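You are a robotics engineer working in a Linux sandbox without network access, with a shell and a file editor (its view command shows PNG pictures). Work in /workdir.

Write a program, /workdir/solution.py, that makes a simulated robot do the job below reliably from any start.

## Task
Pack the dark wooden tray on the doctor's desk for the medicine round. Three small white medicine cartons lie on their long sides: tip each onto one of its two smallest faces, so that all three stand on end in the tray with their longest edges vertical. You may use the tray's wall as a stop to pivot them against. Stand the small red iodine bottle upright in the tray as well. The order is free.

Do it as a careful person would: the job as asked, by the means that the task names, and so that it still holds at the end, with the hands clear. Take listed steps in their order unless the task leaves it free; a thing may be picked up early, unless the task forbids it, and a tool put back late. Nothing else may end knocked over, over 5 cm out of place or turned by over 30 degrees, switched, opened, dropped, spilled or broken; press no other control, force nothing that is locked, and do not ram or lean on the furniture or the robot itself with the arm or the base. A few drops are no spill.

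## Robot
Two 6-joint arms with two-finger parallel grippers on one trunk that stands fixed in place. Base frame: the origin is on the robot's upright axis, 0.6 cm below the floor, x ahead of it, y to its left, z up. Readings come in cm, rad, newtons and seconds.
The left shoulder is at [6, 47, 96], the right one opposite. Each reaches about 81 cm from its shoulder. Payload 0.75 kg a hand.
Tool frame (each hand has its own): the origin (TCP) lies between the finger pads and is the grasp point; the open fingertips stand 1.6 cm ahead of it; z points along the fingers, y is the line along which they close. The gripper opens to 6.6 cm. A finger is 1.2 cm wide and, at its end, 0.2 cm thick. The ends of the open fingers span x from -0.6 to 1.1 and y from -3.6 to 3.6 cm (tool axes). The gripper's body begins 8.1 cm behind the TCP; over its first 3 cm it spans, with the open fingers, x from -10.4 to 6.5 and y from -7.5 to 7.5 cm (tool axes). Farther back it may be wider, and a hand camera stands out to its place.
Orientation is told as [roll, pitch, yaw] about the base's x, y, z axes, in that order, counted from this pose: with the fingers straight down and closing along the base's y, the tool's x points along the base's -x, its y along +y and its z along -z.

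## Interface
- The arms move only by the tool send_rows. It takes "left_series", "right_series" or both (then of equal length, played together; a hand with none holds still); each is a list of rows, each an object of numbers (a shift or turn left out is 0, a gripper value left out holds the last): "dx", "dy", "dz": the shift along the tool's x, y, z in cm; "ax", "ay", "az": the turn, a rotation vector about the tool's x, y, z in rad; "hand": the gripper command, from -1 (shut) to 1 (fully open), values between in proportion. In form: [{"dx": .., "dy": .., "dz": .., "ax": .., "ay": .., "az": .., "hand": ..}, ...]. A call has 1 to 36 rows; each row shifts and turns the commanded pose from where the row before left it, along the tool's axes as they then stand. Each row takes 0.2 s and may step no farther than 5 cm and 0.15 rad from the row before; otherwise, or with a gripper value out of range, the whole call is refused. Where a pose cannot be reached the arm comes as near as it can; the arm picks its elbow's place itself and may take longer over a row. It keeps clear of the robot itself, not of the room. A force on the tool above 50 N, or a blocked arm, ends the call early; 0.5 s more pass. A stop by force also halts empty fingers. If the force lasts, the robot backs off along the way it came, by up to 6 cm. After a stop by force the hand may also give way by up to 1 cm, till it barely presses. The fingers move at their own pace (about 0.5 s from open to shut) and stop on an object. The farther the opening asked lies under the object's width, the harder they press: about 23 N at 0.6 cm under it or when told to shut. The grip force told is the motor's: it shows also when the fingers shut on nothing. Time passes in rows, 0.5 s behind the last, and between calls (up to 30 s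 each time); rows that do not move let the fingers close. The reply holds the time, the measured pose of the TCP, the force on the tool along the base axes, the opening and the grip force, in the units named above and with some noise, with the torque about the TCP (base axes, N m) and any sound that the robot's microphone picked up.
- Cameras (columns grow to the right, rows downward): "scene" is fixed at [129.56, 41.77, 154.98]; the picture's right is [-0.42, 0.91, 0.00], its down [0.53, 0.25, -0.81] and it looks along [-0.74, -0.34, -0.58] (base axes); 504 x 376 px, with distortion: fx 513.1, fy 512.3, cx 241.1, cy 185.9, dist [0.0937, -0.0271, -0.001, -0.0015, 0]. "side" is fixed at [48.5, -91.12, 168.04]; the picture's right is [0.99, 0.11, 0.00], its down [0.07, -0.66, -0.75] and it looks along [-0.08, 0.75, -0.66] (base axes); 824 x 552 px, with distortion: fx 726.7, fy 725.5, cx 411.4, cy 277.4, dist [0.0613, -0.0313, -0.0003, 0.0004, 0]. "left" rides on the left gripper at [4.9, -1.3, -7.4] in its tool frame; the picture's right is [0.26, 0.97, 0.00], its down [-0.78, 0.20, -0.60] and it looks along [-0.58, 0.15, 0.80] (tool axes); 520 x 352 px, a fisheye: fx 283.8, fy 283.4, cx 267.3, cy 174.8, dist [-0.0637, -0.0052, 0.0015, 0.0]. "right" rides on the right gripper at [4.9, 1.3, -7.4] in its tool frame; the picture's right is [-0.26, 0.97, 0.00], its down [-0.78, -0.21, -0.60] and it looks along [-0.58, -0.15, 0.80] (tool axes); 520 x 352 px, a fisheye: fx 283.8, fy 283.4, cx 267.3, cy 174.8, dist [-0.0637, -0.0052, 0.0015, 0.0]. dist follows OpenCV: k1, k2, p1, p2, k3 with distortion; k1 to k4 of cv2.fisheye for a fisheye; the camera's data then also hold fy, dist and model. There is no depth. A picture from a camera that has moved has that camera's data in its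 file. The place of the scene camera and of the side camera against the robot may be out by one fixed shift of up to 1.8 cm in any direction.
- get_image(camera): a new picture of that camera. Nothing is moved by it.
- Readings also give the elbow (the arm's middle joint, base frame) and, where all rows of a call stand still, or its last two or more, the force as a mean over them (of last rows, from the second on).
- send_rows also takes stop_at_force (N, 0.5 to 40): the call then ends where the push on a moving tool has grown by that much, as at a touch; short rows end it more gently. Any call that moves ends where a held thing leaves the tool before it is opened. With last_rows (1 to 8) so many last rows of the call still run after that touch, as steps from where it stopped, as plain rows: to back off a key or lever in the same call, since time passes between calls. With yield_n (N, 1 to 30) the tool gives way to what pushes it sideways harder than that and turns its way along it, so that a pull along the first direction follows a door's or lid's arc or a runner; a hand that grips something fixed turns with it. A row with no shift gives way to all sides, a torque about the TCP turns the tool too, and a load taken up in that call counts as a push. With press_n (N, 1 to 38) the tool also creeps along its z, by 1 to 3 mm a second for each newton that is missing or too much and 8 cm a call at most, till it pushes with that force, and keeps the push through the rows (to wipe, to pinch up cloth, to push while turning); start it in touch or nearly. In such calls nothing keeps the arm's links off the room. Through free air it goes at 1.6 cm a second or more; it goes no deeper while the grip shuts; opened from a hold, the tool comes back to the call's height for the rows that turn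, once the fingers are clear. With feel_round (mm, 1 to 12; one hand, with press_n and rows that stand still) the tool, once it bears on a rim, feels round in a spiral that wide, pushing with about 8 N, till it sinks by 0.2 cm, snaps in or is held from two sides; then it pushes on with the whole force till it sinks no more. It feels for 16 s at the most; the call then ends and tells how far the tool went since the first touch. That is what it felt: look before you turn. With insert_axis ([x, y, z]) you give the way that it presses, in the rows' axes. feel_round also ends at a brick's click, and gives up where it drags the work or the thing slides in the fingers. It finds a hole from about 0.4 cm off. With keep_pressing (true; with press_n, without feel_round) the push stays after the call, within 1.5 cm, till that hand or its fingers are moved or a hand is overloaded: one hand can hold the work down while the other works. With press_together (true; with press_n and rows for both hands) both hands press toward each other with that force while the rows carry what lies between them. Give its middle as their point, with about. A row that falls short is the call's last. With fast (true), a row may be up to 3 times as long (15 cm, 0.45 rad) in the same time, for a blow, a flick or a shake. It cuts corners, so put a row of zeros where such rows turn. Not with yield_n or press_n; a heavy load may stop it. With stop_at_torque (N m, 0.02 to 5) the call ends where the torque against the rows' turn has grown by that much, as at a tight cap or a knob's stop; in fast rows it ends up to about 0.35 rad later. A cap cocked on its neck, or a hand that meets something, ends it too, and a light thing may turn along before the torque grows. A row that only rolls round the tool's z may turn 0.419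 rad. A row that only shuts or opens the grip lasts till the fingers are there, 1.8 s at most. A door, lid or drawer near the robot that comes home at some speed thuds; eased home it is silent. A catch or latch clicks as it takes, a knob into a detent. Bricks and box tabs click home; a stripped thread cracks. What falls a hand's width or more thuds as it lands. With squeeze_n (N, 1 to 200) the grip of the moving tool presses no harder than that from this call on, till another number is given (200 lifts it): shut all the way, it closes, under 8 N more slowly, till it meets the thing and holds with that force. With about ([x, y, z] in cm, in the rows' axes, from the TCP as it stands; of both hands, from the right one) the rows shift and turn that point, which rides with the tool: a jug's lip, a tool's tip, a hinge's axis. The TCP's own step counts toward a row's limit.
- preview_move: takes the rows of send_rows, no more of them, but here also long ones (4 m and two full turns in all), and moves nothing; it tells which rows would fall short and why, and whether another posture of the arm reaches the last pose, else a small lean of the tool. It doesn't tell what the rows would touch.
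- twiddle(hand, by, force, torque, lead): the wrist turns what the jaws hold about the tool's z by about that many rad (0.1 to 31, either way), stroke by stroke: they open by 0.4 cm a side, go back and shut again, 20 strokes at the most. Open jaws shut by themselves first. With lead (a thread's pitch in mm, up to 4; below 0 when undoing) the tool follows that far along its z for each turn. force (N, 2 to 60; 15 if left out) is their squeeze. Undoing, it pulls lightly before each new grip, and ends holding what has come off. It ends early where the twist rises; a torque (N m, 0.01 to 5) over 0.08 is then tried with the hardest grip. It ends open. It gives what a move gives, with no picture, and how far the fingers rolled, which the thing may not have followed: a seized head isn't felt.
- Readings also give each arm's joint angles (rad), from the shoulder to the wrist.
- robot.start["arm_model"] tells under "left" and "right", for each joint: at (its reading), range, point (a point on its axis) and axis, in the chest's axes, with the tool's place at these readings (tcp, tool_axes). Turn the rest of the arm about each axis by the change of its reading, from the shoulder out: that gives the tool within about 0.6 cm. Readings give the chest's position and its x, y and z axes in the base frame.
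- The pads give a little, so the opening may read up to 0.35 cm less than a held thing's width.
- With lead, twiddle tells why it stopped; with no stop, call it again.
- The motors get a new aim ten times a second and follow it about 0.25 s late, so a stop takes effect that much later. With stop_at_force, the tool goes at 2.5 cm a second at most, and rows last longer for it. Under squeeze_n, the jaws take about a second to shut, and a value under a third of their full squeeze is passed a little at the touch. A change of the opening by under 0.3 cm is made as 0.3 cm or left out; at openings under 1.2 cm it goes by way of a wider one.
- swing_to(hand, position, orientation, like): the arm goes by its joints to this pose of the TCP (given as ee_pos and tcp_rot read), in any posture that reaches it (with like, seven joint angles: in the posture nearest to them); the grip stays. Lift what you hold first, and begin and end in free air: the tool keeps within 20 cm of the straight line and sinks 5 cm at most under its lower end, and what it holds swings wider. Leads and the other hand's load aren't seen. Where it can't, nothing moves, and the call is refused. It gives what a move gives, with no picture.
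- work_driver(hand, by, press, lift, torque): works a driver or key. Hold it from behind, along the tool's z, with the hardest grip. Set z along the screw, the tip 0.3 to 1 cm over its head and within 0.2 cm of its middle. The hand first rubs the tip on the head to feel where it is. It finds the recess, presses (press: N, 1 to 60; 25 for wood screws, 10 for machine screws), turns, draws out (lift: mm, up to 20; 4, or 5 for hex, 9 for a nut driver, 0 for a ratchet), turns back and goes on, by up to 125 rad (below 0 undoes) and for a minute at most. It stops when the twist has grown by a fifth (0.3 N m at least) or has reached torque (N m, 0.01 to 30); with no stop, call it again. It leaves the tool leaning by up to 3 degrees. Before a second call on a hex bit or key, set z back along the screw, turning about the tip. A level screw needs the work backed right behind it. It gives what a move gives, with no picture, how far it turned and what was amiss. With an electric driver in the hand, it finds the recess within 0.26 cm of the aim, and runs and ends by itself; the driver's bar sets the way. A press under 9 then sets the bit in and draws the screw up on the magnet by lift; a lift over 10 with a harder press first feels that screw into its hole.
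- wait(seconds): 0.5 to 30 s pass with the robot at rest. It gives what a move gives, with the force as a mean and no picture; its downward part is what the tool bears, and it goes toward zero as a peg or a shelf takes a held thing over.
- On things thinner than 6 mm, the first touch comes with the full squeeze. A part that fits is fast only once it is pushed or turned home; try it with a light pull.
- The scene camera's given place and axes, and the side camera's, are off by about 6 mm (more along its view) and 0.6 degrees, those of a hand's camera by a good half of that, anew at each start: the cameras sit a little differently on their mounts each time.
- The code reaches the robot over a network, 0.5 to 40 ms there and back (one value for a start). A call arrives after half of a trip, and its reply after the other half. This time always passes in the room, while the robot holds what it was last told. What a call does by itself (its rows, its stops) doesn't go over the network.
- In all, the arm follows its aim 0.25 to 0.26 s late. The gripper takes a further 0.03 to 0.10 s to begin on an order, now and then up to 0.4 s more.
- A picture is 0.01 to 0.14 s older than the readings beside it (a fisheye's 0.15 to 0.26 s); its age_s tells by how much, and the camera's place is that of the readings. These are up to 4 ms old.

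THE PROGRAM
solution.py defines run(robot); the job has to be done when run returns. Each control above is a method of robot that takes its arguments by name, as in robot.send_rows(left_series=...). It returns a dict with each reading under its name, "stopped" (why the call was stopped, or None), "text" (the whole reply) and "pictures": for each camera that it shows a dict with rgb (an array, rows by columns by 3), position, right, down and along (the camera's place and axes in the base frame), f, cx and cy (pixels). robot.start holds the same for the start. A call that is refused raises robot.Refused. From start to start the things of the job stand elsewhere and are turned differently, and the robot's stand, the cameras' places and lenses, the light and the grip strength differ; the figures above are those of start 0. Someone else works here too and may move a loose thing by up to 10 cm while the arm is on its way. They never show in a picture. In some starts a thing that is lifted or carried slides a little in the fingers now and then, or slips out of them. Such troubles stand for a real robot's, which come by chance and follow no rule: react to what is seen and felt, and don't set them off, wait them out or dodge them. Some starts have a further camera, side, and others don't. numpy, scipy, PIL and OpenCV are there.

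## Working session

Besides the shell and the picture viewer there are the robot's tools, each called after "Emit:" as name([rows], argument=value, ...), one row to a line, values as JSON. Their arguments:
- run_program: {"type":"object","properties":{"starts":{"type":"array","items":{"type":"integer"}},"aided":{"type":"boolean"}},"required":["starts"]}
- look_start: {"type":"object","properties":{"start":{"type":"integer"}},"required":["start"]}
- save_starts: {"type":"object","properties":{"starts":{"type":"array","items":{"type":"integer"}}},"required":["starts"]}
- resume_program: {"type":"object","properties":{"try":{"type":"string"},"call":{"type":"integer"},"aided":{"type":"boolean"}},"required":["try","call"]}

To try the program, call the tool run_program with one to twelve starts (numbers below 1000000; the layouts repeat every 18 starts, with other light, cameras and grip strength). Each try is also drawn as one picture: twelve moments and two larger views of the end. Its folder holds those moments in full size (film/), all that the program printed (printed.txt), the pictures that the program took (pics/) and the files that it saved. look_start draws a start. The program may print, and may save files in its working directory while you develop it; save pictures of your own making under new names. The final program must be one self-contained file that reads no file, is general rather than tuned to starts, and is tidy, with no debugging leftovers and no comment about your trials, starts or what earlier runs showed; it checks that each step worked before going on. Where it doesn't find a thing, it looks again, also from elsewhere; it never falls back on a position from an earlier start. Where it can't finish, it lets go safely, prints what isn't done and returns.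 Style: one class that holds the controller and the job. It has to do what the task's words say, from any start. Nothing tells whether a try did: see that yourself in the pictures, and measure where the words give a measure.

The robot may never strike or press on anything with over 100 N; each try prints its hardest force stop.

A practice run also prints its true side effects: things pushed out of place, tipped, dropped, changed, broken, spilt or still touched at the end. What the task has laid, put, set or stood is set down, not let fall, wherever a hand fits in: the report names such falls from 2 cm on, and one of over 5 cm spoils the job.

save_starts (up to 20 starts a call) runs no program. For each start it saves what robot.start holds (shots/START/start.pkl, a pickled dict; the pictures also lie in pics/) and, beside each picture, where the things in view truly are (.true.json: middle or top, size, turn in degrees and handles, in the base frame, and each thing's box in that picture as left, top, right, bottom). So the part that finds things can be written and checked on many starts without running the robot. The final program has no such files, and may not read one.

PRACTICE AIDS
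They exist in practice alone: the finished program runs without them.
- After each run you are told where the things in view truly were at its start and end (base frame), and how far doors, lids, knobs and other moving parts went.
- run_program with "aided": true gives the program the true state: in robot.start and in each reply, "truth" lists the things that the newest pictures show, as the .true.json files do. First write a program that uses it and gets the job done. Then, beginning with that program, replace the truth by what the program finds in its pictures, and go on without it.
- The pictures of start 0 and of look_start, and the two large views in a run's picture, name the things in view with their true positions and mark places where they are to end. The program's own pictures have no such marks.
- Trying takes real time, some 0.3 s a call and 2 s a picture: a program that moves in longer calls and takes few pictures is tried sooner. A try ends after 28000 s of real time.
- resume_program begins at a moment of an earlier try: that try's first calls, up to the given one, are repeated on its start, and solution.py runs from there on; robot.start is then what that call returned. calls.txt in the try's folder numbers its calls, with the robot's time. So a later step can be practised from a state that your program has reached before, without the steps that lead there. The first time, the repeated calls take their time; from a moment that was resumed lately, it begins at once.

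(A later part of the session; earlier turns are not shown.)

```bash
cd /workdir/dev && cat p6_job.py tap.py
```

```text
    # ------------------------------------------------------------------ the job

    def withdraw(self, arm):
        """Take a hand up and home, and open it if it is empty."""
        if abs(arm.q - arm.home).max() > 0.1:
            if self.tray:
                self.go_straight(arm, raised(self.tool_of(arm), 3), 1.5)
            if not (self.tray and self.travel(arm, self.tool_of(arm, arm.home))):
                tool = self.tool_of(arm)
                self.go_straight(arm, raised(tool, max(DESK_HEIGHT + 24 - tool.p[2], 0)), 1.5)
                self.follow(arm, self.sweep(arm, arm.q, arm.home), 3.0)
        if arm.opening < FULL_OPENING - 0.3 and not (self.still_held() and self.grip.arm is arm):
            self.set_jaws(arm, FULL_OPENING)

    def look_round(self, lookouts):
        """Pictures from each hand at some of its lookouts and at home, and from the fixed cameras."""
        views = []
        for arm in self.arms.values():
            for q in arm.lookouts[lookouts] + [arm.home]:
                self.follow(arm, self.sweep(arm, arm.q, q), 2.0 if self.grip else 3.5)
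                views.append(self.take_view(arm.name, hide_load=True))
        return views + [self.take_view(name, hide_load=True) for name in self.cameras if name not in self.arms]

    def survey(self):
        """Find the tray and the things, from further lookouts if one is missed. False if there is no tray."""
        for arm in self.arms.values():
            self.withdraw(arm)
        for lookouts in (slice(0, 2), slice(2, 4), slice(0, 4)):
            views = self.look_round(lookouts)
            self.still_held()
            if self.make_out(views) and not self.missing():
                break
        self.desk_spots = self.desk_spots or [thing.p for thing in self.things if not self.in_tray(thing.p)]
        return self.tray is not None

    def still_held(self):
        """Whether a load is still between the fingers, once these have had time to shut further."""
        if self.grip:
            self.send(self.grip.arm, [{"dx": 0.0}] * 3)
            if self.grip.arm.opening < 1.0:
                self.grip = None
        return self.grip is not None

    def reach_for(self, grip):
        """Put the open fingers round a thing, looking at it twice on the way; False if that fails."""
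        arm, thing = grip.arm, grip.thing
        self.set_jaws(arm, grip.opening)
        if not self.travel(arm, backed_off(grip.tool, HOVER["pick"])):
            return False
        for cameras, heights in ((self.cameras, (HOVER["pick"], 2.5)), ([arm.name], (2.5, 0.0))):
            if not self.track(arm, cameras, thing):
                return False
            grip.tool = chain(thing, inverse(grip.held))
            if not all(self.settle(arm, backed_off(grip.tool, height)) for height in heights):
                self.go_straight(arm, backed_off(grip.tool, HOVER["pick"]))
                return False
        return True

    def pick_up(self, grip):
        """Take a thing and lift it; False if it is not held in the end."""
        arm, thing = grip.arm, grip.thing
        if not self.reach_for(grip):
            self.setbacks.append(grip.tool)
            return False
        tool = self.tool_of(arm)
        self.set_jaws(arm, 0.0, squeeze_n=SQUEEZE[thing.kind])
        if abs(arm.opening - grip.width + 0.1) > 0.6:
            self.setbacks.append(grip.tool)
            self.set_jaws(arm, grip.opening)
            self.go_straight(arm, backed_off(grip.tool, HOVER["pick"]))
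            return False
        grip.held = squared(chain(inverse(tool), thing), thing)
        grip.last_view = self.take_view(arm.name)
        self.grip, self.things, self.wary = grip, self.all_but(thing), True
        self.go_straight(arm, raised(tool, HOVER["pick"]))
        if self.still_held():
            self.follow_load(self.take_view(arm.name))
        return self.grip is not None

    def lower(self, arm, tool):
        """Lower the load till it bears and the hand stays behind its aim; False if that is not near this pose."""
        self.settle(arm, raised(tool, 1.6))
        arm.touching, borne = True, False
        for height in np.arange(1.0, -3.0, -0.4):
            going = self.go_straight(arm, raised(tool, height), 0.4)
            rest = self.tool_of(arm).p[2] - tool.p[2]
            borne = rest - height > 0.7
            if borne or not going:
                break
        arm.touching = False
        return borne and rest < 1.5

    def release(self, arm, thing):
        """Open the fingers and take them up and off a thing that has been set down."""
        tool = self.tool_of(arm)
        arm.touching = True
        self.set_jaws(arm, min(self.grip.width + 3.0, FULL_OPENING))
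        arm.touching, self.grip, self.wary = False, None, True
        self.things.append(thing)
        self.go_straight(arm, raised(tool, 4.5))

    def put_down(self, place):
        """Carry the load to a place and set it down there, unless something is amiss on the way."""
        grip, arm = self.grip, self.grip.arm
        arrived = self.travel(arm, raised(place.tool, HOVER["place"]))
        if not self.still_held() or arrived and not self.track(arm, self.cameras):
            return
        exact = self.set_down(grip, place.upright, *place.spot)
        unslid = np.linalg.norm(exact.tool.p - place.tool.p) < 1.2 and abs(exact.tool.R - place.tool.R).max() < 0.15
        if arrived and unslid and self.settle(arm, raised(exact.tool, HOVER["place"])) and self.lower(arm, exact.tool):
            self.release(arm, exact.thing)
        elif unslid:
            self.setbacks.append(place.tool)

    def put_back(self):
        """Set the load down where it was taken from."""
        grip, arm = self.grip, self.grip.arm
        if self.tray:
            self.travel(arm, raised(grip.tool, HOVER["pick"]))
        else:
            self.follow(arm, self.sweep(arm, arm.q, self.joints_for(arm, raised(grip.tool, 12))), 2.0)
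        self.lower(arm, grip.tool)
        self.release(arm, put(grip.thing, chain(self.tool_of(arm), grip.held)))

    def undone(self):
        if not self.tray:
            return ["the tray was not found"]
        return ([f"a {kind} was not found" for kind in self.missing()]
                + [f"a {thing.kind} doesn't stand in the tray" for thing in self.things if not self.packed(thing)])

    def pack(self):
        """Look, take one thing a step further, and so on till the pictures show all of them standing in the tray."""
        for rounds_left in range(MOST_ROUNDS, -1, -1):
            step = self.survey() and rounds_left and self.next_step()
            if not step and not self.grip:
                break
            if step and not self.grip and self.pick_up(step[0]):
                step = self.next_step()
            if step and self.grip:
                self.put_down(step[1])
            elif self.grip:
                self.put_back()
        for arm in self.arms.values():
            self.withdraw(arm)
        undone = self.undone()
        print("Not done: " + "; ".join(undone) if undone else "All three cartons and the bottle stand in the tray.")


def run(robot):
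    TrayPacker(robot).pack()


import pickle, time, traceback
np.set_printoptions(precision=1,suppress=True,linewidth=200,floatmode='fixed')
def loose(tr): return [t for t in tr or [] if 'centre' in t and t['name'][:3] in('med','iod','woo')]
def slim(r):
    r=dict(r); r['truth']=loose(r.get('truth'))
    r['pictures']={k:{**p,'rgb':cv2.imencode('.png',p['rgb'])[1]} for k,p in r.get('pictures',{}).items()}
    return r
class Tap:
    def __init__(s,robot): s.robot=robot; s.start=robot.start; s.Refused=robot.Refused; s.log=[('start',{},slim(robot.start))]; s.seen=[]
    def get_image(s,**k):
        r=s.robot.get_image(**k); s.log.append(('get_image',k,slim(r))); s.seen.append(loose(r.get('truth'))); return r
    def send_rows(s,**k):
        try: r=s.robot.send_rows(**k)
        except s.Refused as e: print('REFUSED',e); s.log.append(('send_rows',k,None)); raise
        s.log.append(('send_rows',k,slim({**r,'pictures':{}}))); s.last=r; return r
class Noted(TrayPacker):
    out=None; loud=True
    def note(s,*a):
        print(f'[{len(s.robot.log)-1}]',*a,file=s.out,flush=True)
        if s.loud and str(a[0])[:1]=='!': print(*a)
    def true(s,n): return list({tuple(t['centre']):t for x in s.robot.seen[-n:] for t in x}.values())
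    def err(s,thing,n):
        tr=s.true(n); T=[t for t in tr if t['name'][0]=='w']
        if T: s.T=pose(np.array(T[0]['centre'])-[0,0,3.2],about_z(math.radians(T[0]['yaw']+90)))
        tr=[t for t in tr if t['name'][0]=='mi'[thing.round]]
        if not tr: return ''
        p=chain(s.T,chain(inverse(s.tray),thing)).p; x=min(tr,key=lambda t:np.linalg.norm(p-t['centre']))
        return f"err {p-x['centre']} tilt {x['tilt']} h {x['foot_top_z'][1]-x['foot_top_z'][0]:.1f} foot {x['foot_top_z'][0]-s.T.p[2]:.1f}"
    def make_out(s,views):
        t0=time.process_time(); ok=super().make_out(views)
        s.note('survey' if ok and not s.missing() else '!survey incomplete',f'{time.process_time()-t0:.0f}s',s.tray and s.tray.p)
        for t in s.things: s.note('    ',t.kind,t.posture,chain(inverse(s.tray),t).p[:2],f'bel {t.belief:.2f}',s.err(t,len(views)))
        return ok
    def next_step(s):
        t0=time.process_time(); st=super().next_step()
        if st:
            g,pl=st; s.note('plan' if pl.upright else '!relay',f'{time.process_time()-t0:.0f}s',g.thing.kind,g.thing.posture,g.arm.name,'held',g.held.p,f'open {g.opening:.1f} endlean {np.degrees(s.lean_for(g,pl.upright)):.0f} m {g.merit:.1f} room {g.room:.1f}',chain(inverse(s.tray),pl.thing).p[:2],f'head {np.degrees(pl.spot[2]):.0f}')
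        return st
    def shows(s,views,body,least):
        b=s.belief(sum(s.likeness(v,body.kind,body.p[None],body.R[None],0.5) for v in views),0.3)[0]; s.bel=getattr(s,'bel',[])+[f'{b:.2f}']; return b>least
    def track(s,arm,cameras,target=None):
        s.bel=[]; before=s.tool_of(arm); ok=super().track(arm,cameras,target); t=target or s.grip.thing; now=s.tool_of(arm)
        s.note('  track' if ok else '!changed',len(cameras),'by',now.p-before.p,f'{np.degrees(np.linalg.norm(turn_between(before.R,now.R))):.1f}','bel',*s.bel,s.err(t,len(cameras))); return ok
    def follow_load(s,own):
        h=s.grip.held; super().follow_load(own); d=s.grip.held.p-h.p; a=np.degrees(turn_between(h.R,s.grip.held.R))
        s.note('!slid' if np.linalg.norm(d)>0.8 or abs(a[1])>8 else '  slide',d,a)
    def settle(s,arm,tool):
        ok=super().settle(arm,tool); s.note('    settle' if ok else '!unsettled',s.tool_of(arm).p-tool.p,f'{np.degrees(np.linalg.norm(turn_between(tool.R,s.tool_of(arm).R))):.1f}'); return ok
    def travel(s,arm,tool):
        ok=super().travel(arm,tool)
        if not ok: s.note('!travel failed')
        return ok
    def lower(s,arm,tool):
        ok=super().lower(arm,tool); s.note('  lowered' if ok else '!not borne',s.tool_of(arm).p-tool.p,s.robot.last[arm.name+'_ft_force']); return ok
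    def set_jaws(s,arm,opening,**o):
        super().set_jaws(arm,opening,**o)
        if o: s.note('  shut',arm.opening)
    def pick_up(s,g):
        ok=super().pick_up(g)
        if not ok: s.note('!pick failed',g.arm.opening)
        return ok
    def send(s,arm,rows,**o):
        c=arm.command; ok=super().send(arm,rows,**o)
        if not ok: s.note('!stop',s.robot.last['stopped'],(100*(arm.q-c)).round())
        return ok
def run(robot):
    tap=Tap(robot); Noted.out=open('notes.txt','w')
    try: Noted(tap).pack()
    finally:
        for i in range(0,len(tap.log),120): pickle.dump(tap.log[i:i+120],open(f'log{i//120:02}.pkl','wb'))
```

```bash
cd /workdir/dev && cat p1_arm.py p2_plan.py
```

```text
    # ------------------------------------------------------------------ kinematics

    def forward(self, arm, q):
        """Tool pose at the given joint angles, with each joint's place and axis."""
        waist = about_z(arm.side * q[0])
        elbow = arm.shoulder + (waist @ about_y(q[1] + ELBOW_OFFSET))[:, 2] * UPPER_ARM
        forearm = waist @ about_y(q[1] + q[2])
        wrist = elbow + forearm[:, 2] * FOREARM
        rolled = forearm @ about_z(arm.side * q[3])
        axes = rolled @ about_y(q[4]) @ about_z(arm.side * q[5])
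        return Record(p=wrist + axes[:, 2] * HAND, R=axes, elbow=elbow, wrist=wrist,
                      pivots=(arm.shoulder, arm.shoulder, elbow, wrist, wrist, wrist),
                      hinges=(arm.side * UP, waist[:, 1], waist[:, 1], arm.side * forearm[:, 2], rolled[:, 1],
                              arm.side * axes[:, 2]))

    def reach_wrist(self, arm, wrist):
        """Waist, shoulder and elbow angles that bring the wrist as near as can be to a point."""
        x, y, z = wrist - arm.shoulder
        cosine = (x * x + y * y + z * z - UPPER_ARM ** 2 - FOREARM ** 2) / (2 * UPPER_ARM * FOREARM)
        bend = math.acos(min(max(cosine, -1.0), 0.98))
        slope = math.atan2(math.hypot(x, y), z) - math.atan2(FOREARM * math.sin(bend),
                                                             UPPER_ARM + FOREARM * math.cos(bend))
        return [arm.side * math.atan2(y, x), slope - ELBOW_OFFSET, bend + ELBOW_OFFSET]

    def joints_for(self, arm, tool):
        """Joint angles for a tool pose; they may lie outside the working range."""
        q = self.reach_wrist(arm, tool.p - tool.R[:, 2] * HAND)
        rest = (about_z(arm.side * q[0]) @ about_y(q[1] + q[2])).T @ tool.R
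        return np.array(q + [arm.side * math.atan2(rest[1, 2], rest[0, 2]), math.acos(min(rest[2, 2], 1.0)),
                             arm.side * math.atan2(rest[2, 1], -rest[2, 0])])

    @staticmethod
    def joint_room(q):
        """How far joint angles are from the nearest end of their working range."""
        return min((q - JOINT_MIN).min(), (JOINT_MAX - q).min())

    def straight(self, arm, start, goal):
        """Joint path along which the tool goes in a straight line from joints start to a pose."""
        begin = self.forward(arm, start)
        shift, twist = goal.p - begin.p, turn_between(begin.R, goal.R)
        path = [self.joints_for(arm, pose(begin.p + t * shift, turn(t * twist) @ begin.R))
                for t in np.linspace(0, 1, 9)[1:]]
        return np.unwrap([start] + path, axis=0)

    def sweep(self, arm, start, goal):
        """Joint path on which the wrist joints turn evenly and the tool keeps near the straight line."""
        begin, end = self.forward(arm, start), self.forward(arm, goal)
        path = []
        for t in np.linspace(0, 1, 21):
            q = start + t * (goal - start)
            for _ in range(4):
                now = self.forward(arm, q)
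                q[:3] = self.reach_wrist(arm, now.wrist + 0.6 * (begin.p + t * (end.p - begin.p) - now.p))
            path.append(q)

    def error_terms(self, arm, q):
        """How far each unknown error of an arm, at its usual size, shifts and turns the tool."""
        tool = self.forward(arm, q)
        by_joint = np.c_[np.cross(tool.hinges, tool.p - tool.pivots), tool.hinges].T
        return np.c_[by_joint * JOINT_ERROR, 0.6 * np.eye(6, 3), 0.3 * np.eye(6, 3) @ tool.R]

    def note_sighting(self, arm, q, tool):
        """Learn, by regression on all such sightings, from where the tool was seen at these joint readings."""
        read, stray = self.forward(arm, q), np.repeat([0.35, 0.015], 3) ** 2
        arm.sightings.append((q, self.error_terms(arm, q), np.r_[tool.p - read.p, turn_between(read.R, tool.R)]))
        joints, terms, misses = map(np.array, zip(*arm.sightings))
        terms = np.vstack(terms)
        alike = np.exp(-((joints - joints[:, None]) ** 2).sum(axis=2)) + 0.15 * np.eye(len(joints))
        weights = np.linalg.solve(terms @ terms.T + np.kron(alike, np.diag(stray)), misses.ravel())
        arm.errors, arm.seen_at, arm.strays = terms.T @ weights, joints, weights.reshape(-1, 6) * stray

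    def error_at(self, arm, q):
        """The shift and turn from where the joints read the tool to where it truly is."""
        return self.error_terms(arm, q) @ arm.errors + np.exp(-((arm.seen_at - q) ** 2).sum(axis=1)) @ arm.strays

    def tool_of(self, arm, q=None):
        """Where the tool truly is, now or at the given joint readings."""
        q = arm.q if q is None else q
        tool, error = self.forward(arm, q), self.error_at(arm, q)
        return pose(tool.p + error[:3], turn(error[3:]) @ tool.R)

    def as_read(self, arm, tool):
        """The pose that the joints will read when the tool is truly at this one."""
        read = tool
        for _ in range(3):
            error = self.error_at(arm, self.joints_for(arm, read))
            read = pose(tool.p - error[:3], turn(-error[3:]) @ tool.R)
        return read

    # ------------------------------------------------------------------ motion

    def read(self, reply):
        for arm in self.arms.values():
            arm.q = np.delete(np.array(reply[arm.name + "_joint angles"], float), 2)
            arm.opening = reply[arm.name + "_opening"]

    def send(self, arm, rows, **options):
        """Play rows; False if the robot refused them, ended them early or didn't get there."""
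        done = True
        for first in range(0, len(rows), 36):
            try:
                reply = self.robot.send_rows(**{arm.name + "_series": rows[first:first + 36]}, **options)
                self.read(reply)
                done = not reply["stopped"]
            except self.robot.Refused:
                done = False
            if not done:
                break
        if not done or abs(arm.q - arm.command).max() > 0.15:
            arm.command = arm.q.copy()
            return False
        return True

    def follow(self, arm, path, pace):
        """Run along a joint path at up to pace cm a row, aiming ahead by each joint's friction lag."""
        tools = [self.forward(arm, q) for q in path]
        lengths = [max(np.linalg.norm(b.p - a.p), 22 * np.linalg.norm(turn_between(a.R, b.R)), 14 * abs(qb - qa).max())
                   for a, b, qa, qb in zip(tools, tools[1:], path, path[1:])]
        marks = np.r_[0, np.cumsum(np.array(lengths) + 1e-6)]
        t = np.linspace(0, 1, int(1.3 * marks[-1] / pace) + 3)[1:]
        aims = np.array([np.interp((0.4 * t + 0.6 * t * t * (3 - 2 * t)) * marks[-1], marks, q) for q in path.T]).T
        rows, turned_at, joints = [], arm.q.copy(), np.arange(6)
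        lag, moved = arm.q - arm.command, np.zeros(6, bool)
        for aim in aims:
            going = abs(aim - turned_at) > 0.002
            arm.rising[going] = (aim > turned_at)[going]
            turned_at[going] = aim[going]
            moved |= going
            rows += self.rows_to(arm, aim - np.where(moved, arm.lag[arm.rising, joints], lag))
        done = self.send(arm, rows)
        if done and not arm.touching:
            arm.lag[arm.rising, joints] = np.where(moved, np.clip(arm.q - arm.command, -0.07, 0.07),
                                                   arm.lag[arm.rising, joints])
        return done

    def rows_to(self, arm, command):
        """Rows that take the commanded pose to that of the given joint angles."""
        begin, end = self.forward(arm, arm.command), self.forward(arm, command)
        shift, twist = end.p - begin.p, turn_between(begin.R, end.R)
        count = int(max(np.linalg.norm(shift) / 4.5, np.linalg.norm(twist) / 0.14)) + 1
        steps = [np.array([shift, twist]) @ turn(twist * row / count) @ begin.R / count for row in range(count)]
        arm.command = command
        return [dict(zip(("dx", "dy", "dz", "ax", "ay", "az"), step.ravel().tolist())) for step in steps]

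    def go_straight(self, arm, tool, pace=1.0):
        return self.follow(arm, self.straight(arm, arm.q, self.as_read(arm, tool)), pace)

    def settle(self, arm, tool):
        """Go straight to a pose and make up for what friction leaves of the way; False if that fails."""
        for pace in (0.8, 0.4, 0.4):
            if np.linalg.norm(self.tool_of(arm).p - tool.p) < 0.3:
                break
            if not self.go_straight(arm, tool, pace):
                return False
        return np.linalg.norm(self.tool_of(arm).p - tool.p) < 0.9

    def travel(self, arm, tool):
        """Go to a pose by a clear route, gently when carrying; False if there is none or the arm is stopped."""
        grip = self.grip if self.grip and self.grip.arm is arm else None
        path = self.route(arm, arm.q, tool, arm.opening, grip)
        return path is not None and self.follow(arm, path, 2.0 if grip else 3.0)

    def set_jaws(self, arm, opening, **options):
        self.send(arm, [{"hand": 2 * opening / FULL_OPENING - 1}] + [{"dx": 0.0}] * 3, **options)
    # ------------------------------------------------------------------ the scene as solids

    def in_tray(self, point):
        x, y, _ = ((point - self.tray.p) @ self.tray.R).T
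        return (abs(x) < TRAY_X) & (abs(y) < TRAY_Y)

    def resting(self, kind, posture, x, y, heading):
        """A thing that rests at a spot, on the desk or on the tray's floor."""
        axes = about_z(heading) @ POSTURE[posture]
        p = np.array([x, y, self.tray.p[2] + abs(axes[2]) @ HALF[kind]])
        p[2] += TRAY_FLOOR * self.in_tray(p)
        return Record(kind=kind, posture=posture, p=p, R=axes, half=HALF[kind], round=kind == "bottle")

    def packed(self, thing):
        return thing.posture == "end" and self.in_tray(thing.p)

    def tray_walls(self):
        x, y, w = TRAY_X, TRAY_Y, TRAY_WALL
        return [block(self.tray, (-x, -y, TRAY_FOOT), (w - x, y, TRAY_FRONT)),
                block(self.tray, (x - w, -y, TRAY_FOOT), (x, y, TRAY_RIM)),
                block(self.tray, (-x, -y, TRAY_FOOT), (x, w - y, TRAY_RIM)),
                block(self.tray, (-x, y - w, TRAY_FOOT), (x, y, TRAY_RIM))]

    def supports(self):
        return [block(self.tray, (-60, -80, -20), (80, 80, 0)),
                block(self.tray, (-TRAY_X, -TRAY_Y, 0), (TRAY_X, TRAY_Y, TRAY_FLOOR))]

    def all_but(self, thing):
        return [other for other in self.things if other is not thing]

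    def fixtures(self, arm):
        """What an arm always has to keep clear of: the tray's walls, the desk's far part and the robot."""
        idle = self.forward(self.other(arm), self.other(arm).home)
        return self.tray_walls() + [block(self.tray, (TRAY_X + 4, -60, 0), (80, 60, 60)),
                                    block(pose(DECK[0], EYE), -DECK[1] - 1.5, DECK[1] + 1.5),
                                    block(idle, (-15, -12, -27), (10, 12, 5))]

    def hand_parts(self, opening):
        """Surface points, in tool axes, of each convex part of the hand."""
        return self.body + [(finger + [0, opening / 2, 0]) * [1, way, 1] for way in (-1, 1) for finger in self.finger]

    def hand_cloud(self, tools, opening):
        """Points on the hand at these poses, with the room that each needs for the hand's errors."""
        points = np.vstack(self.hand_parts(opening))
        need = 0.3 + 0.07 * np.hypot(points[:, 0], points[:, 2])
        return Record(points=np.array([tool.p + points @ tool.R.T for tool in tools], np.float32), need=need, rooms={})

    @staticmethod
    def load_cloud(kind, places):
        """Points on a thing at these poses."""
        x, y, z = HALF[kind] * ([0.9, 0.9, 1] if kind == "bottle" else 1)
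        points = lattice((-x, x, -y, y, -z), (-x, x, -y, y, z), 1.8)
        return Record(points=np.array([place.p + points @ place.R.T for place in places]), need=0.0, rooms={})

    @staticmethod
    def room(cloud, solids):
        """For each pose of a cloud, the room that is left between it and the solids."""
        for solid in solids:
            if id(solid) not in cloud.rooms:
                cloud.rooms[id(solid)] = solid, (distance(cloud.points, solid) - cloud.need).min(axis=1)
        return np.min([cloud.rooms[id(solid)][1] for solid in solids] + [np.full(len(cloud.points), 99.0)], axis=0)

    # ------------------------------------------------------------------ planning

    @staticmethod
    def merit(room, enough):
        """Zero for enough room, falling ever faster below that, and minus infinity for none."""
        return np.where(room > 0, -np.maximum(1 - room / enough, 0) ** 2, -np.inf)

    def pose_merit(self, arm, tool):
        """Merit of a tool pose by the joints' room on the way down to it, and by earlier setbacks there."""
        low, high = (self.joints_for(arm, raised(tool, height)) - arm.errors[:6] * JOINT_ERROR for height in (0, 7.5))
        if abs(high - low).max() > 1.2:
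            return -np.inf
        setbacks = sum(np.linalg.norm(tool.p - other.p) < 2 and abs(tool.R - other.R).max() < 0.3 for other in self.setbacks)
        return self.merit(min(self.joint_room(low), self.joint_room(high)), 0.25) - setbacks

    @staticmethod
    def grip_shapes(thing, arm):
        """Ways to put the jaws round a thing: (heading, lean, width, offset of the TCP from its middle, merit)."""
        if thing.posture == "end" and thing.round:
            outward = math.atan2(*(thing.p - arm.shoulder)[1::-1])
            return [(outward + swing, lean, 4.0, 0.5 * UP, 0)
                    for swing in np.radians([0, -25, 25, -50, 50, -80, 80]) for lean in np.radians([10, 22, 35, 50])]
        if thing.posture == "end":
            return [(math.atan2(*(way * thing.R[1::-1, 1])), lean, 3.0, 2.0 * UP, 0)
                    for way in (-1, 1) for lean in np.radians([-22, 0, 22, 35, 50])]
        if thing.round:
            width, holds = 4.0, [(0.5, 0.3, 0), (-1.0, 0.3, -0.5), (0.0, 0.9, -0.5)]
        else:
            width, top = (3.0, 2.5) if thing.posture == "side" else (5.0, 1.5)
            holds = [(1.9, max(top - 1.2, 0.5), 0), (0.6, max(top - 1.2, 0.5), 0), (1.9, top - 0.3, -1), (0.0, top - 0.3, -1),
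                     (3.0, top - 0.8, -1), (-2.5, top - 0.8, -1)]
        return [(math.atan2(end[1], end[0]), lean, width, (thing.R[:, 2] if thing.round else end) * along + above * UP, merit)
                for end in (thing.R[:, 2], -thing.R[:, 2]) for along, above, merit in holds
                for lean in np.radians([-44, -36, -28, -20, 0, 20])]

    def grips(self, thing):
        """The ways in which a hand can take a thing, were there no other loose things."""
        found = []
        for arm in self.arms.values():
            fixtures = self.fixtures(arm)
            for heading, lean, width, offset, merit in self.grip_shapes(thing, arm):
                tool = pose(thing.p + offset, tool_axes(heading, lean))
                merit += self.pose_merit(arm, tool)
                if np.isinf(merit) or self.room(self.hand_cloud([tool], width), self.supports())[0] < -0.4:
                    continue
                for opening in {min(width + gap, FULL_OPENING) for gap in (1.3, 1.9, 2.6, 3.6)}:
                    cloud = self.hand_cloud([tool, raised(tool, 3), backed_off(tool, 3), backed_off(tool, HOVER["pick"])],
                                            opening)
                    found.append(Record(arm=arm, thing=thing, tool=tool, width=width, opening=opening, cloud=cloud,
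                                        room=self.room(cloud, fixtures).min(), merit=merit,
                                        held=chain(inverse(tool), thing)))
        return found

    def grip_merit(self, grip, others, give):
        """Merit of a grip among loose things, which the hand's margin may overlap by give."""
        room = min(grip.room, self.room(grip.cloud, others).min()) + give
        return grip.merit + 3 * self.merit(min(room, (grip.opening - grip.width) / 2 - 0.3), 1.4)

    @staticmethod
    def lean_for(grip, upright):
        """The hand's lean at which what it holds is upright, or else lies level."""
        x, _, z = FINGERS_DOWN @ grip.held.R[:, 2]
        lean = math.atan2(x, z) + (0 if upright else math.pi / 2)
        return lean if upright and grip.thing.round else (lean + 1.3) % math.pi - 1.3

    def set_down(self, grip, upright, x, y, heading):
        """The tool's pose, and the thing, when what a grip holds is lowered onto a spot."""
        axes = tool_axes(heading, self.lean_for(grip, upright))
        thing = Record(**{**vars(grip.thing), "R": axes @ grip.held.R, "p": np.array([x, y, self.tray.p[2]])})
        thing.posture = "end" if upright else "flat" if grip.width > 4.5 else "side"
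        depth = thing.half[2 if upright else 0] if thing.round else abs(thing.R[2]) @ thing.half
        thing.p[2] += TRAY_FLOOR * self.in_tray(thing.p) + depth
        return Record(tool=pose(thing.p - axes @ grip.held.p, axes), thing=thing, upright=upright, spot=(x, y, heading))

    def places(self, grip, upright):
        """The ways to stand in the tray, or lay down anywhere, what a grip holds, were there no other loose things."""
        arm, found = grip.arm, []
        if not -0.8 < self.lean_for(grip, upright) < 1.35:
            return None
        spots = [self.tray.p + self.tray.R @ [across, along, 0]
                 for across in (5.5, 2.0, -1.5, -5.0) for along in np.linspace(-10.5, 10.5, 7)]
        for spot, swing in itertools.product(spots + ([] if upright else self.desk_spots), np.radians(range(-60, 61, 15))):
            place = self.set_down(grip, upright, *spot[:2], math.atan2(*(spot - arm.shoulder)[1::-1]) + swing)
            place.merit = self.pose_merit(arm, place.tool) - 0.1 * abs(swing)
            place.merit += 0.02 * (spot - self.tray.p) @ self.tray.R[:, 0] * (1 if upright else -1)
            if np.isfinite(place.merit):
                found.append(place)
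        if not found:
            return None
        return Record(options=found, solids=self.fixtures(arm), supports=self.supports(),
                      hand=self.hand_cloud([place.tool for place in found], min(grip.width + 3.0, FULL_OPENING)),
                      load=self.load_cloud(grip.thing.kind, [place.thing for place in found]),
                      hand_lift=0.0 if upright else 2.0)

    def best_places(self, places, others, count):
        """The best few of these places, each at another spot, among the given loose things: (merit, place)."""
        if places is None:
            return []
        rooms = np.minimum(self.room(places.hand, places.solids + others),
                           self.room(places.hand, places.supports) + places.hand_lift)
        merits = (np.array([place.merit for place in places.options]) + 3 * self.merit(rooms, 2.0)
                  + 2 * self.merit(self.room(places.load, places.solids) - 1.0, 1.5)
                  + 2 * self.merit(self.room(places.load, others) - 1.0, 3.5))
        best = {}
        for index in np.argsort(-merits):
            if np.isfinite(merits[index]) and len(best) < count:
                best.setdefault(places.options[index].spot[:2], (merits[index], places.options[index]))
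        return list(best.values())

    def route(self, arm, start, goal, opening, grip):
        """The lowest clear joint path from joints start up, across and down to a tool pose, or None."""
        begin, goal = self.forward(arm, start), self.as_read(arm, goal)
        solids = self.fixtures(arm) + self.supports() + self.all_but(grip and grip.thing)
        for enough, rise in itertools.product((1.5, 0.3), (0, 2, 4, 6, 9, 12, 16, 20)):
            level = min(begin.p[2], goal.p[2]) + rise
            up = self.straight(arm, start, raised(begin, max(level - begin.p[2], 0)))
            down = self.straight(arm, self.joints_for(arm, goal), raised(goal, max(level - goal.p[2], 0)))[::-1]
            across = self.sweep(arm, up[-1], down[0])
            path = np.vstack([up, across[1:], down[1:]])
            if min(self.joint_room(q) for q in path) < min(self.joint_room(start), 0) - 0.1:
                continue
            tools = [self.tool_of(arm, q) for q in across]
            rooms = self.room(self.hand_cloud(tools, opening), solids)
            if grip:
                loads = self.load_cloud(grip.thing.kind, [chain(tool, grip.held) for tool in tools])
                rooms = np.minimum(rooms, self.room(loads, solids) - 0.5)
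            if rooms.min() >= enough:
                return path
        return None

    def can_travel(self, grip, place):
        """Whether there is a way to a grip and from there to a place."""
        arm, start = grip.arm, grip.arm.q
        if grip is not self.grip:
            if self.route(arm, start, backed_off(grip.tool, HOVER["pick"]), grip.opening, None) is None:
                return False
            start = self.joints_for(arm, self.as_read(arm, raised(grip.tool, HOVER["pick"])))
        return self.route(arm, start, raised(place.tool, HOVER["place"]), grip.width, grip) is not None

    def best_grips(self, grips, others, give):
        """Of the grips that differ only in their opening or by a half turn, the best: (key, merit, grip)."""
        best = {}
        for grip in grips:
            key = grip.arm.name, grip.width, *np.round([self.lean_for(grip, True), *grip.held.p], 1)
            merit = self.grip_merit(grip, others, give) if grip is not self.grip else 0.0
            if merit > best.get(key, (key, -np.inf))[1]:
                best[key] = key, merit, grip
        return sorted(best.values(), key=lambda option: -option[1])

    def plan_packing(self, choices, places, give):
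        """Beam search over orders, grips and places: the first (grip, place) of the best way on, or None."""
        beam, ways = [Record(merit=0.0, todo=choices, done=[thing for thing in self.things if self.packed(thing)], first=None)], []
        while beam:
            grown = []
            for way in beam:
                for choice in way.todo[:1] if self.grip and not way.first else way.todo:
                    rest = [other for other in way.todo if other is not choice]
                    others = [other.thing for other in rest] + way.done
                    for key, merit, grip in self.best_grips(choice.tipping, others, give)[:8]:
                        if key not in places:
                            places[key] = self.places(grip, True)
                        grown += [Record(merit=way.merit + merit + more, todo=rest, done=way.done + [place.thing],
                                         first=way.first or (grip, place))
                                  for more, place in self.best_places(places[key], others, 8)]
            beam = self.spread(grown)
            ways = beam + ways
        firsts = {id(way.first): way.first for way in ways}
        return next((first for first in firsts.values() if self.can_travel(*first)), None)

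    @staticmethod
    def spread(ways):
        """The best ways, but few of those that have the same things left, and one for each set of spots."""
        kept = {}
        for way in sorted(ways, key=lambda way: -way.merit):
            group = kept.setdefault(tuple(id(choice) for choice in way.todo), {})
            if len(group) < 10:
                group.setdefault(frozenset(tuple(thing.p[:2].round()) for thing in way.done), way)
        return sorted((way for group in kept.values() for way in group.values()), key=lambda way: -way.merit)

    def plan_relaying(self, choices, give):
        """A (grip, place) that lays a thing down where there is room to tip it, or None."""
        for choice in choices[:1] if self.grip else choices:
            others = self.all_but(choice.thing)
            for _, _, grip in self.best_grips(choice.grips, others, give)[:6]:
                for _, place in self.best_places(self.places(grip, False), others, 4):
                    if self.best_grips(self.choice(place.thing).tipping, others, -0.3) and self.can_travel(grip, place):
                        return grip, place
        return None

    def choice(self, thing, grips=None):
        """A thing with its grips, and those of them with which it can be stood up."""
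        grips = grips or self.grips(thing)
        return Record(thing=thing, grips=grips, tipping=[grip for grip in grips if -0.4 < self.lean_for(grip, True) < 1.35])

    def next_step(self):
        """The (grip, place) to go on with, or None; tight grips are taken only where there are no others."""
        choices = [self.choice(self.grip.thing, [self.grip])] if self.grip else []
        choices += [self.choice(thing) for thing in self.things if not self.packed(thing)]
        places = {}
        for give in (0.0, 0.5, 1.0):
            step = self.plan_packing(choices, places, give) or self.plan_relaying(choices, give)
            if step:
                return step
        return None
```

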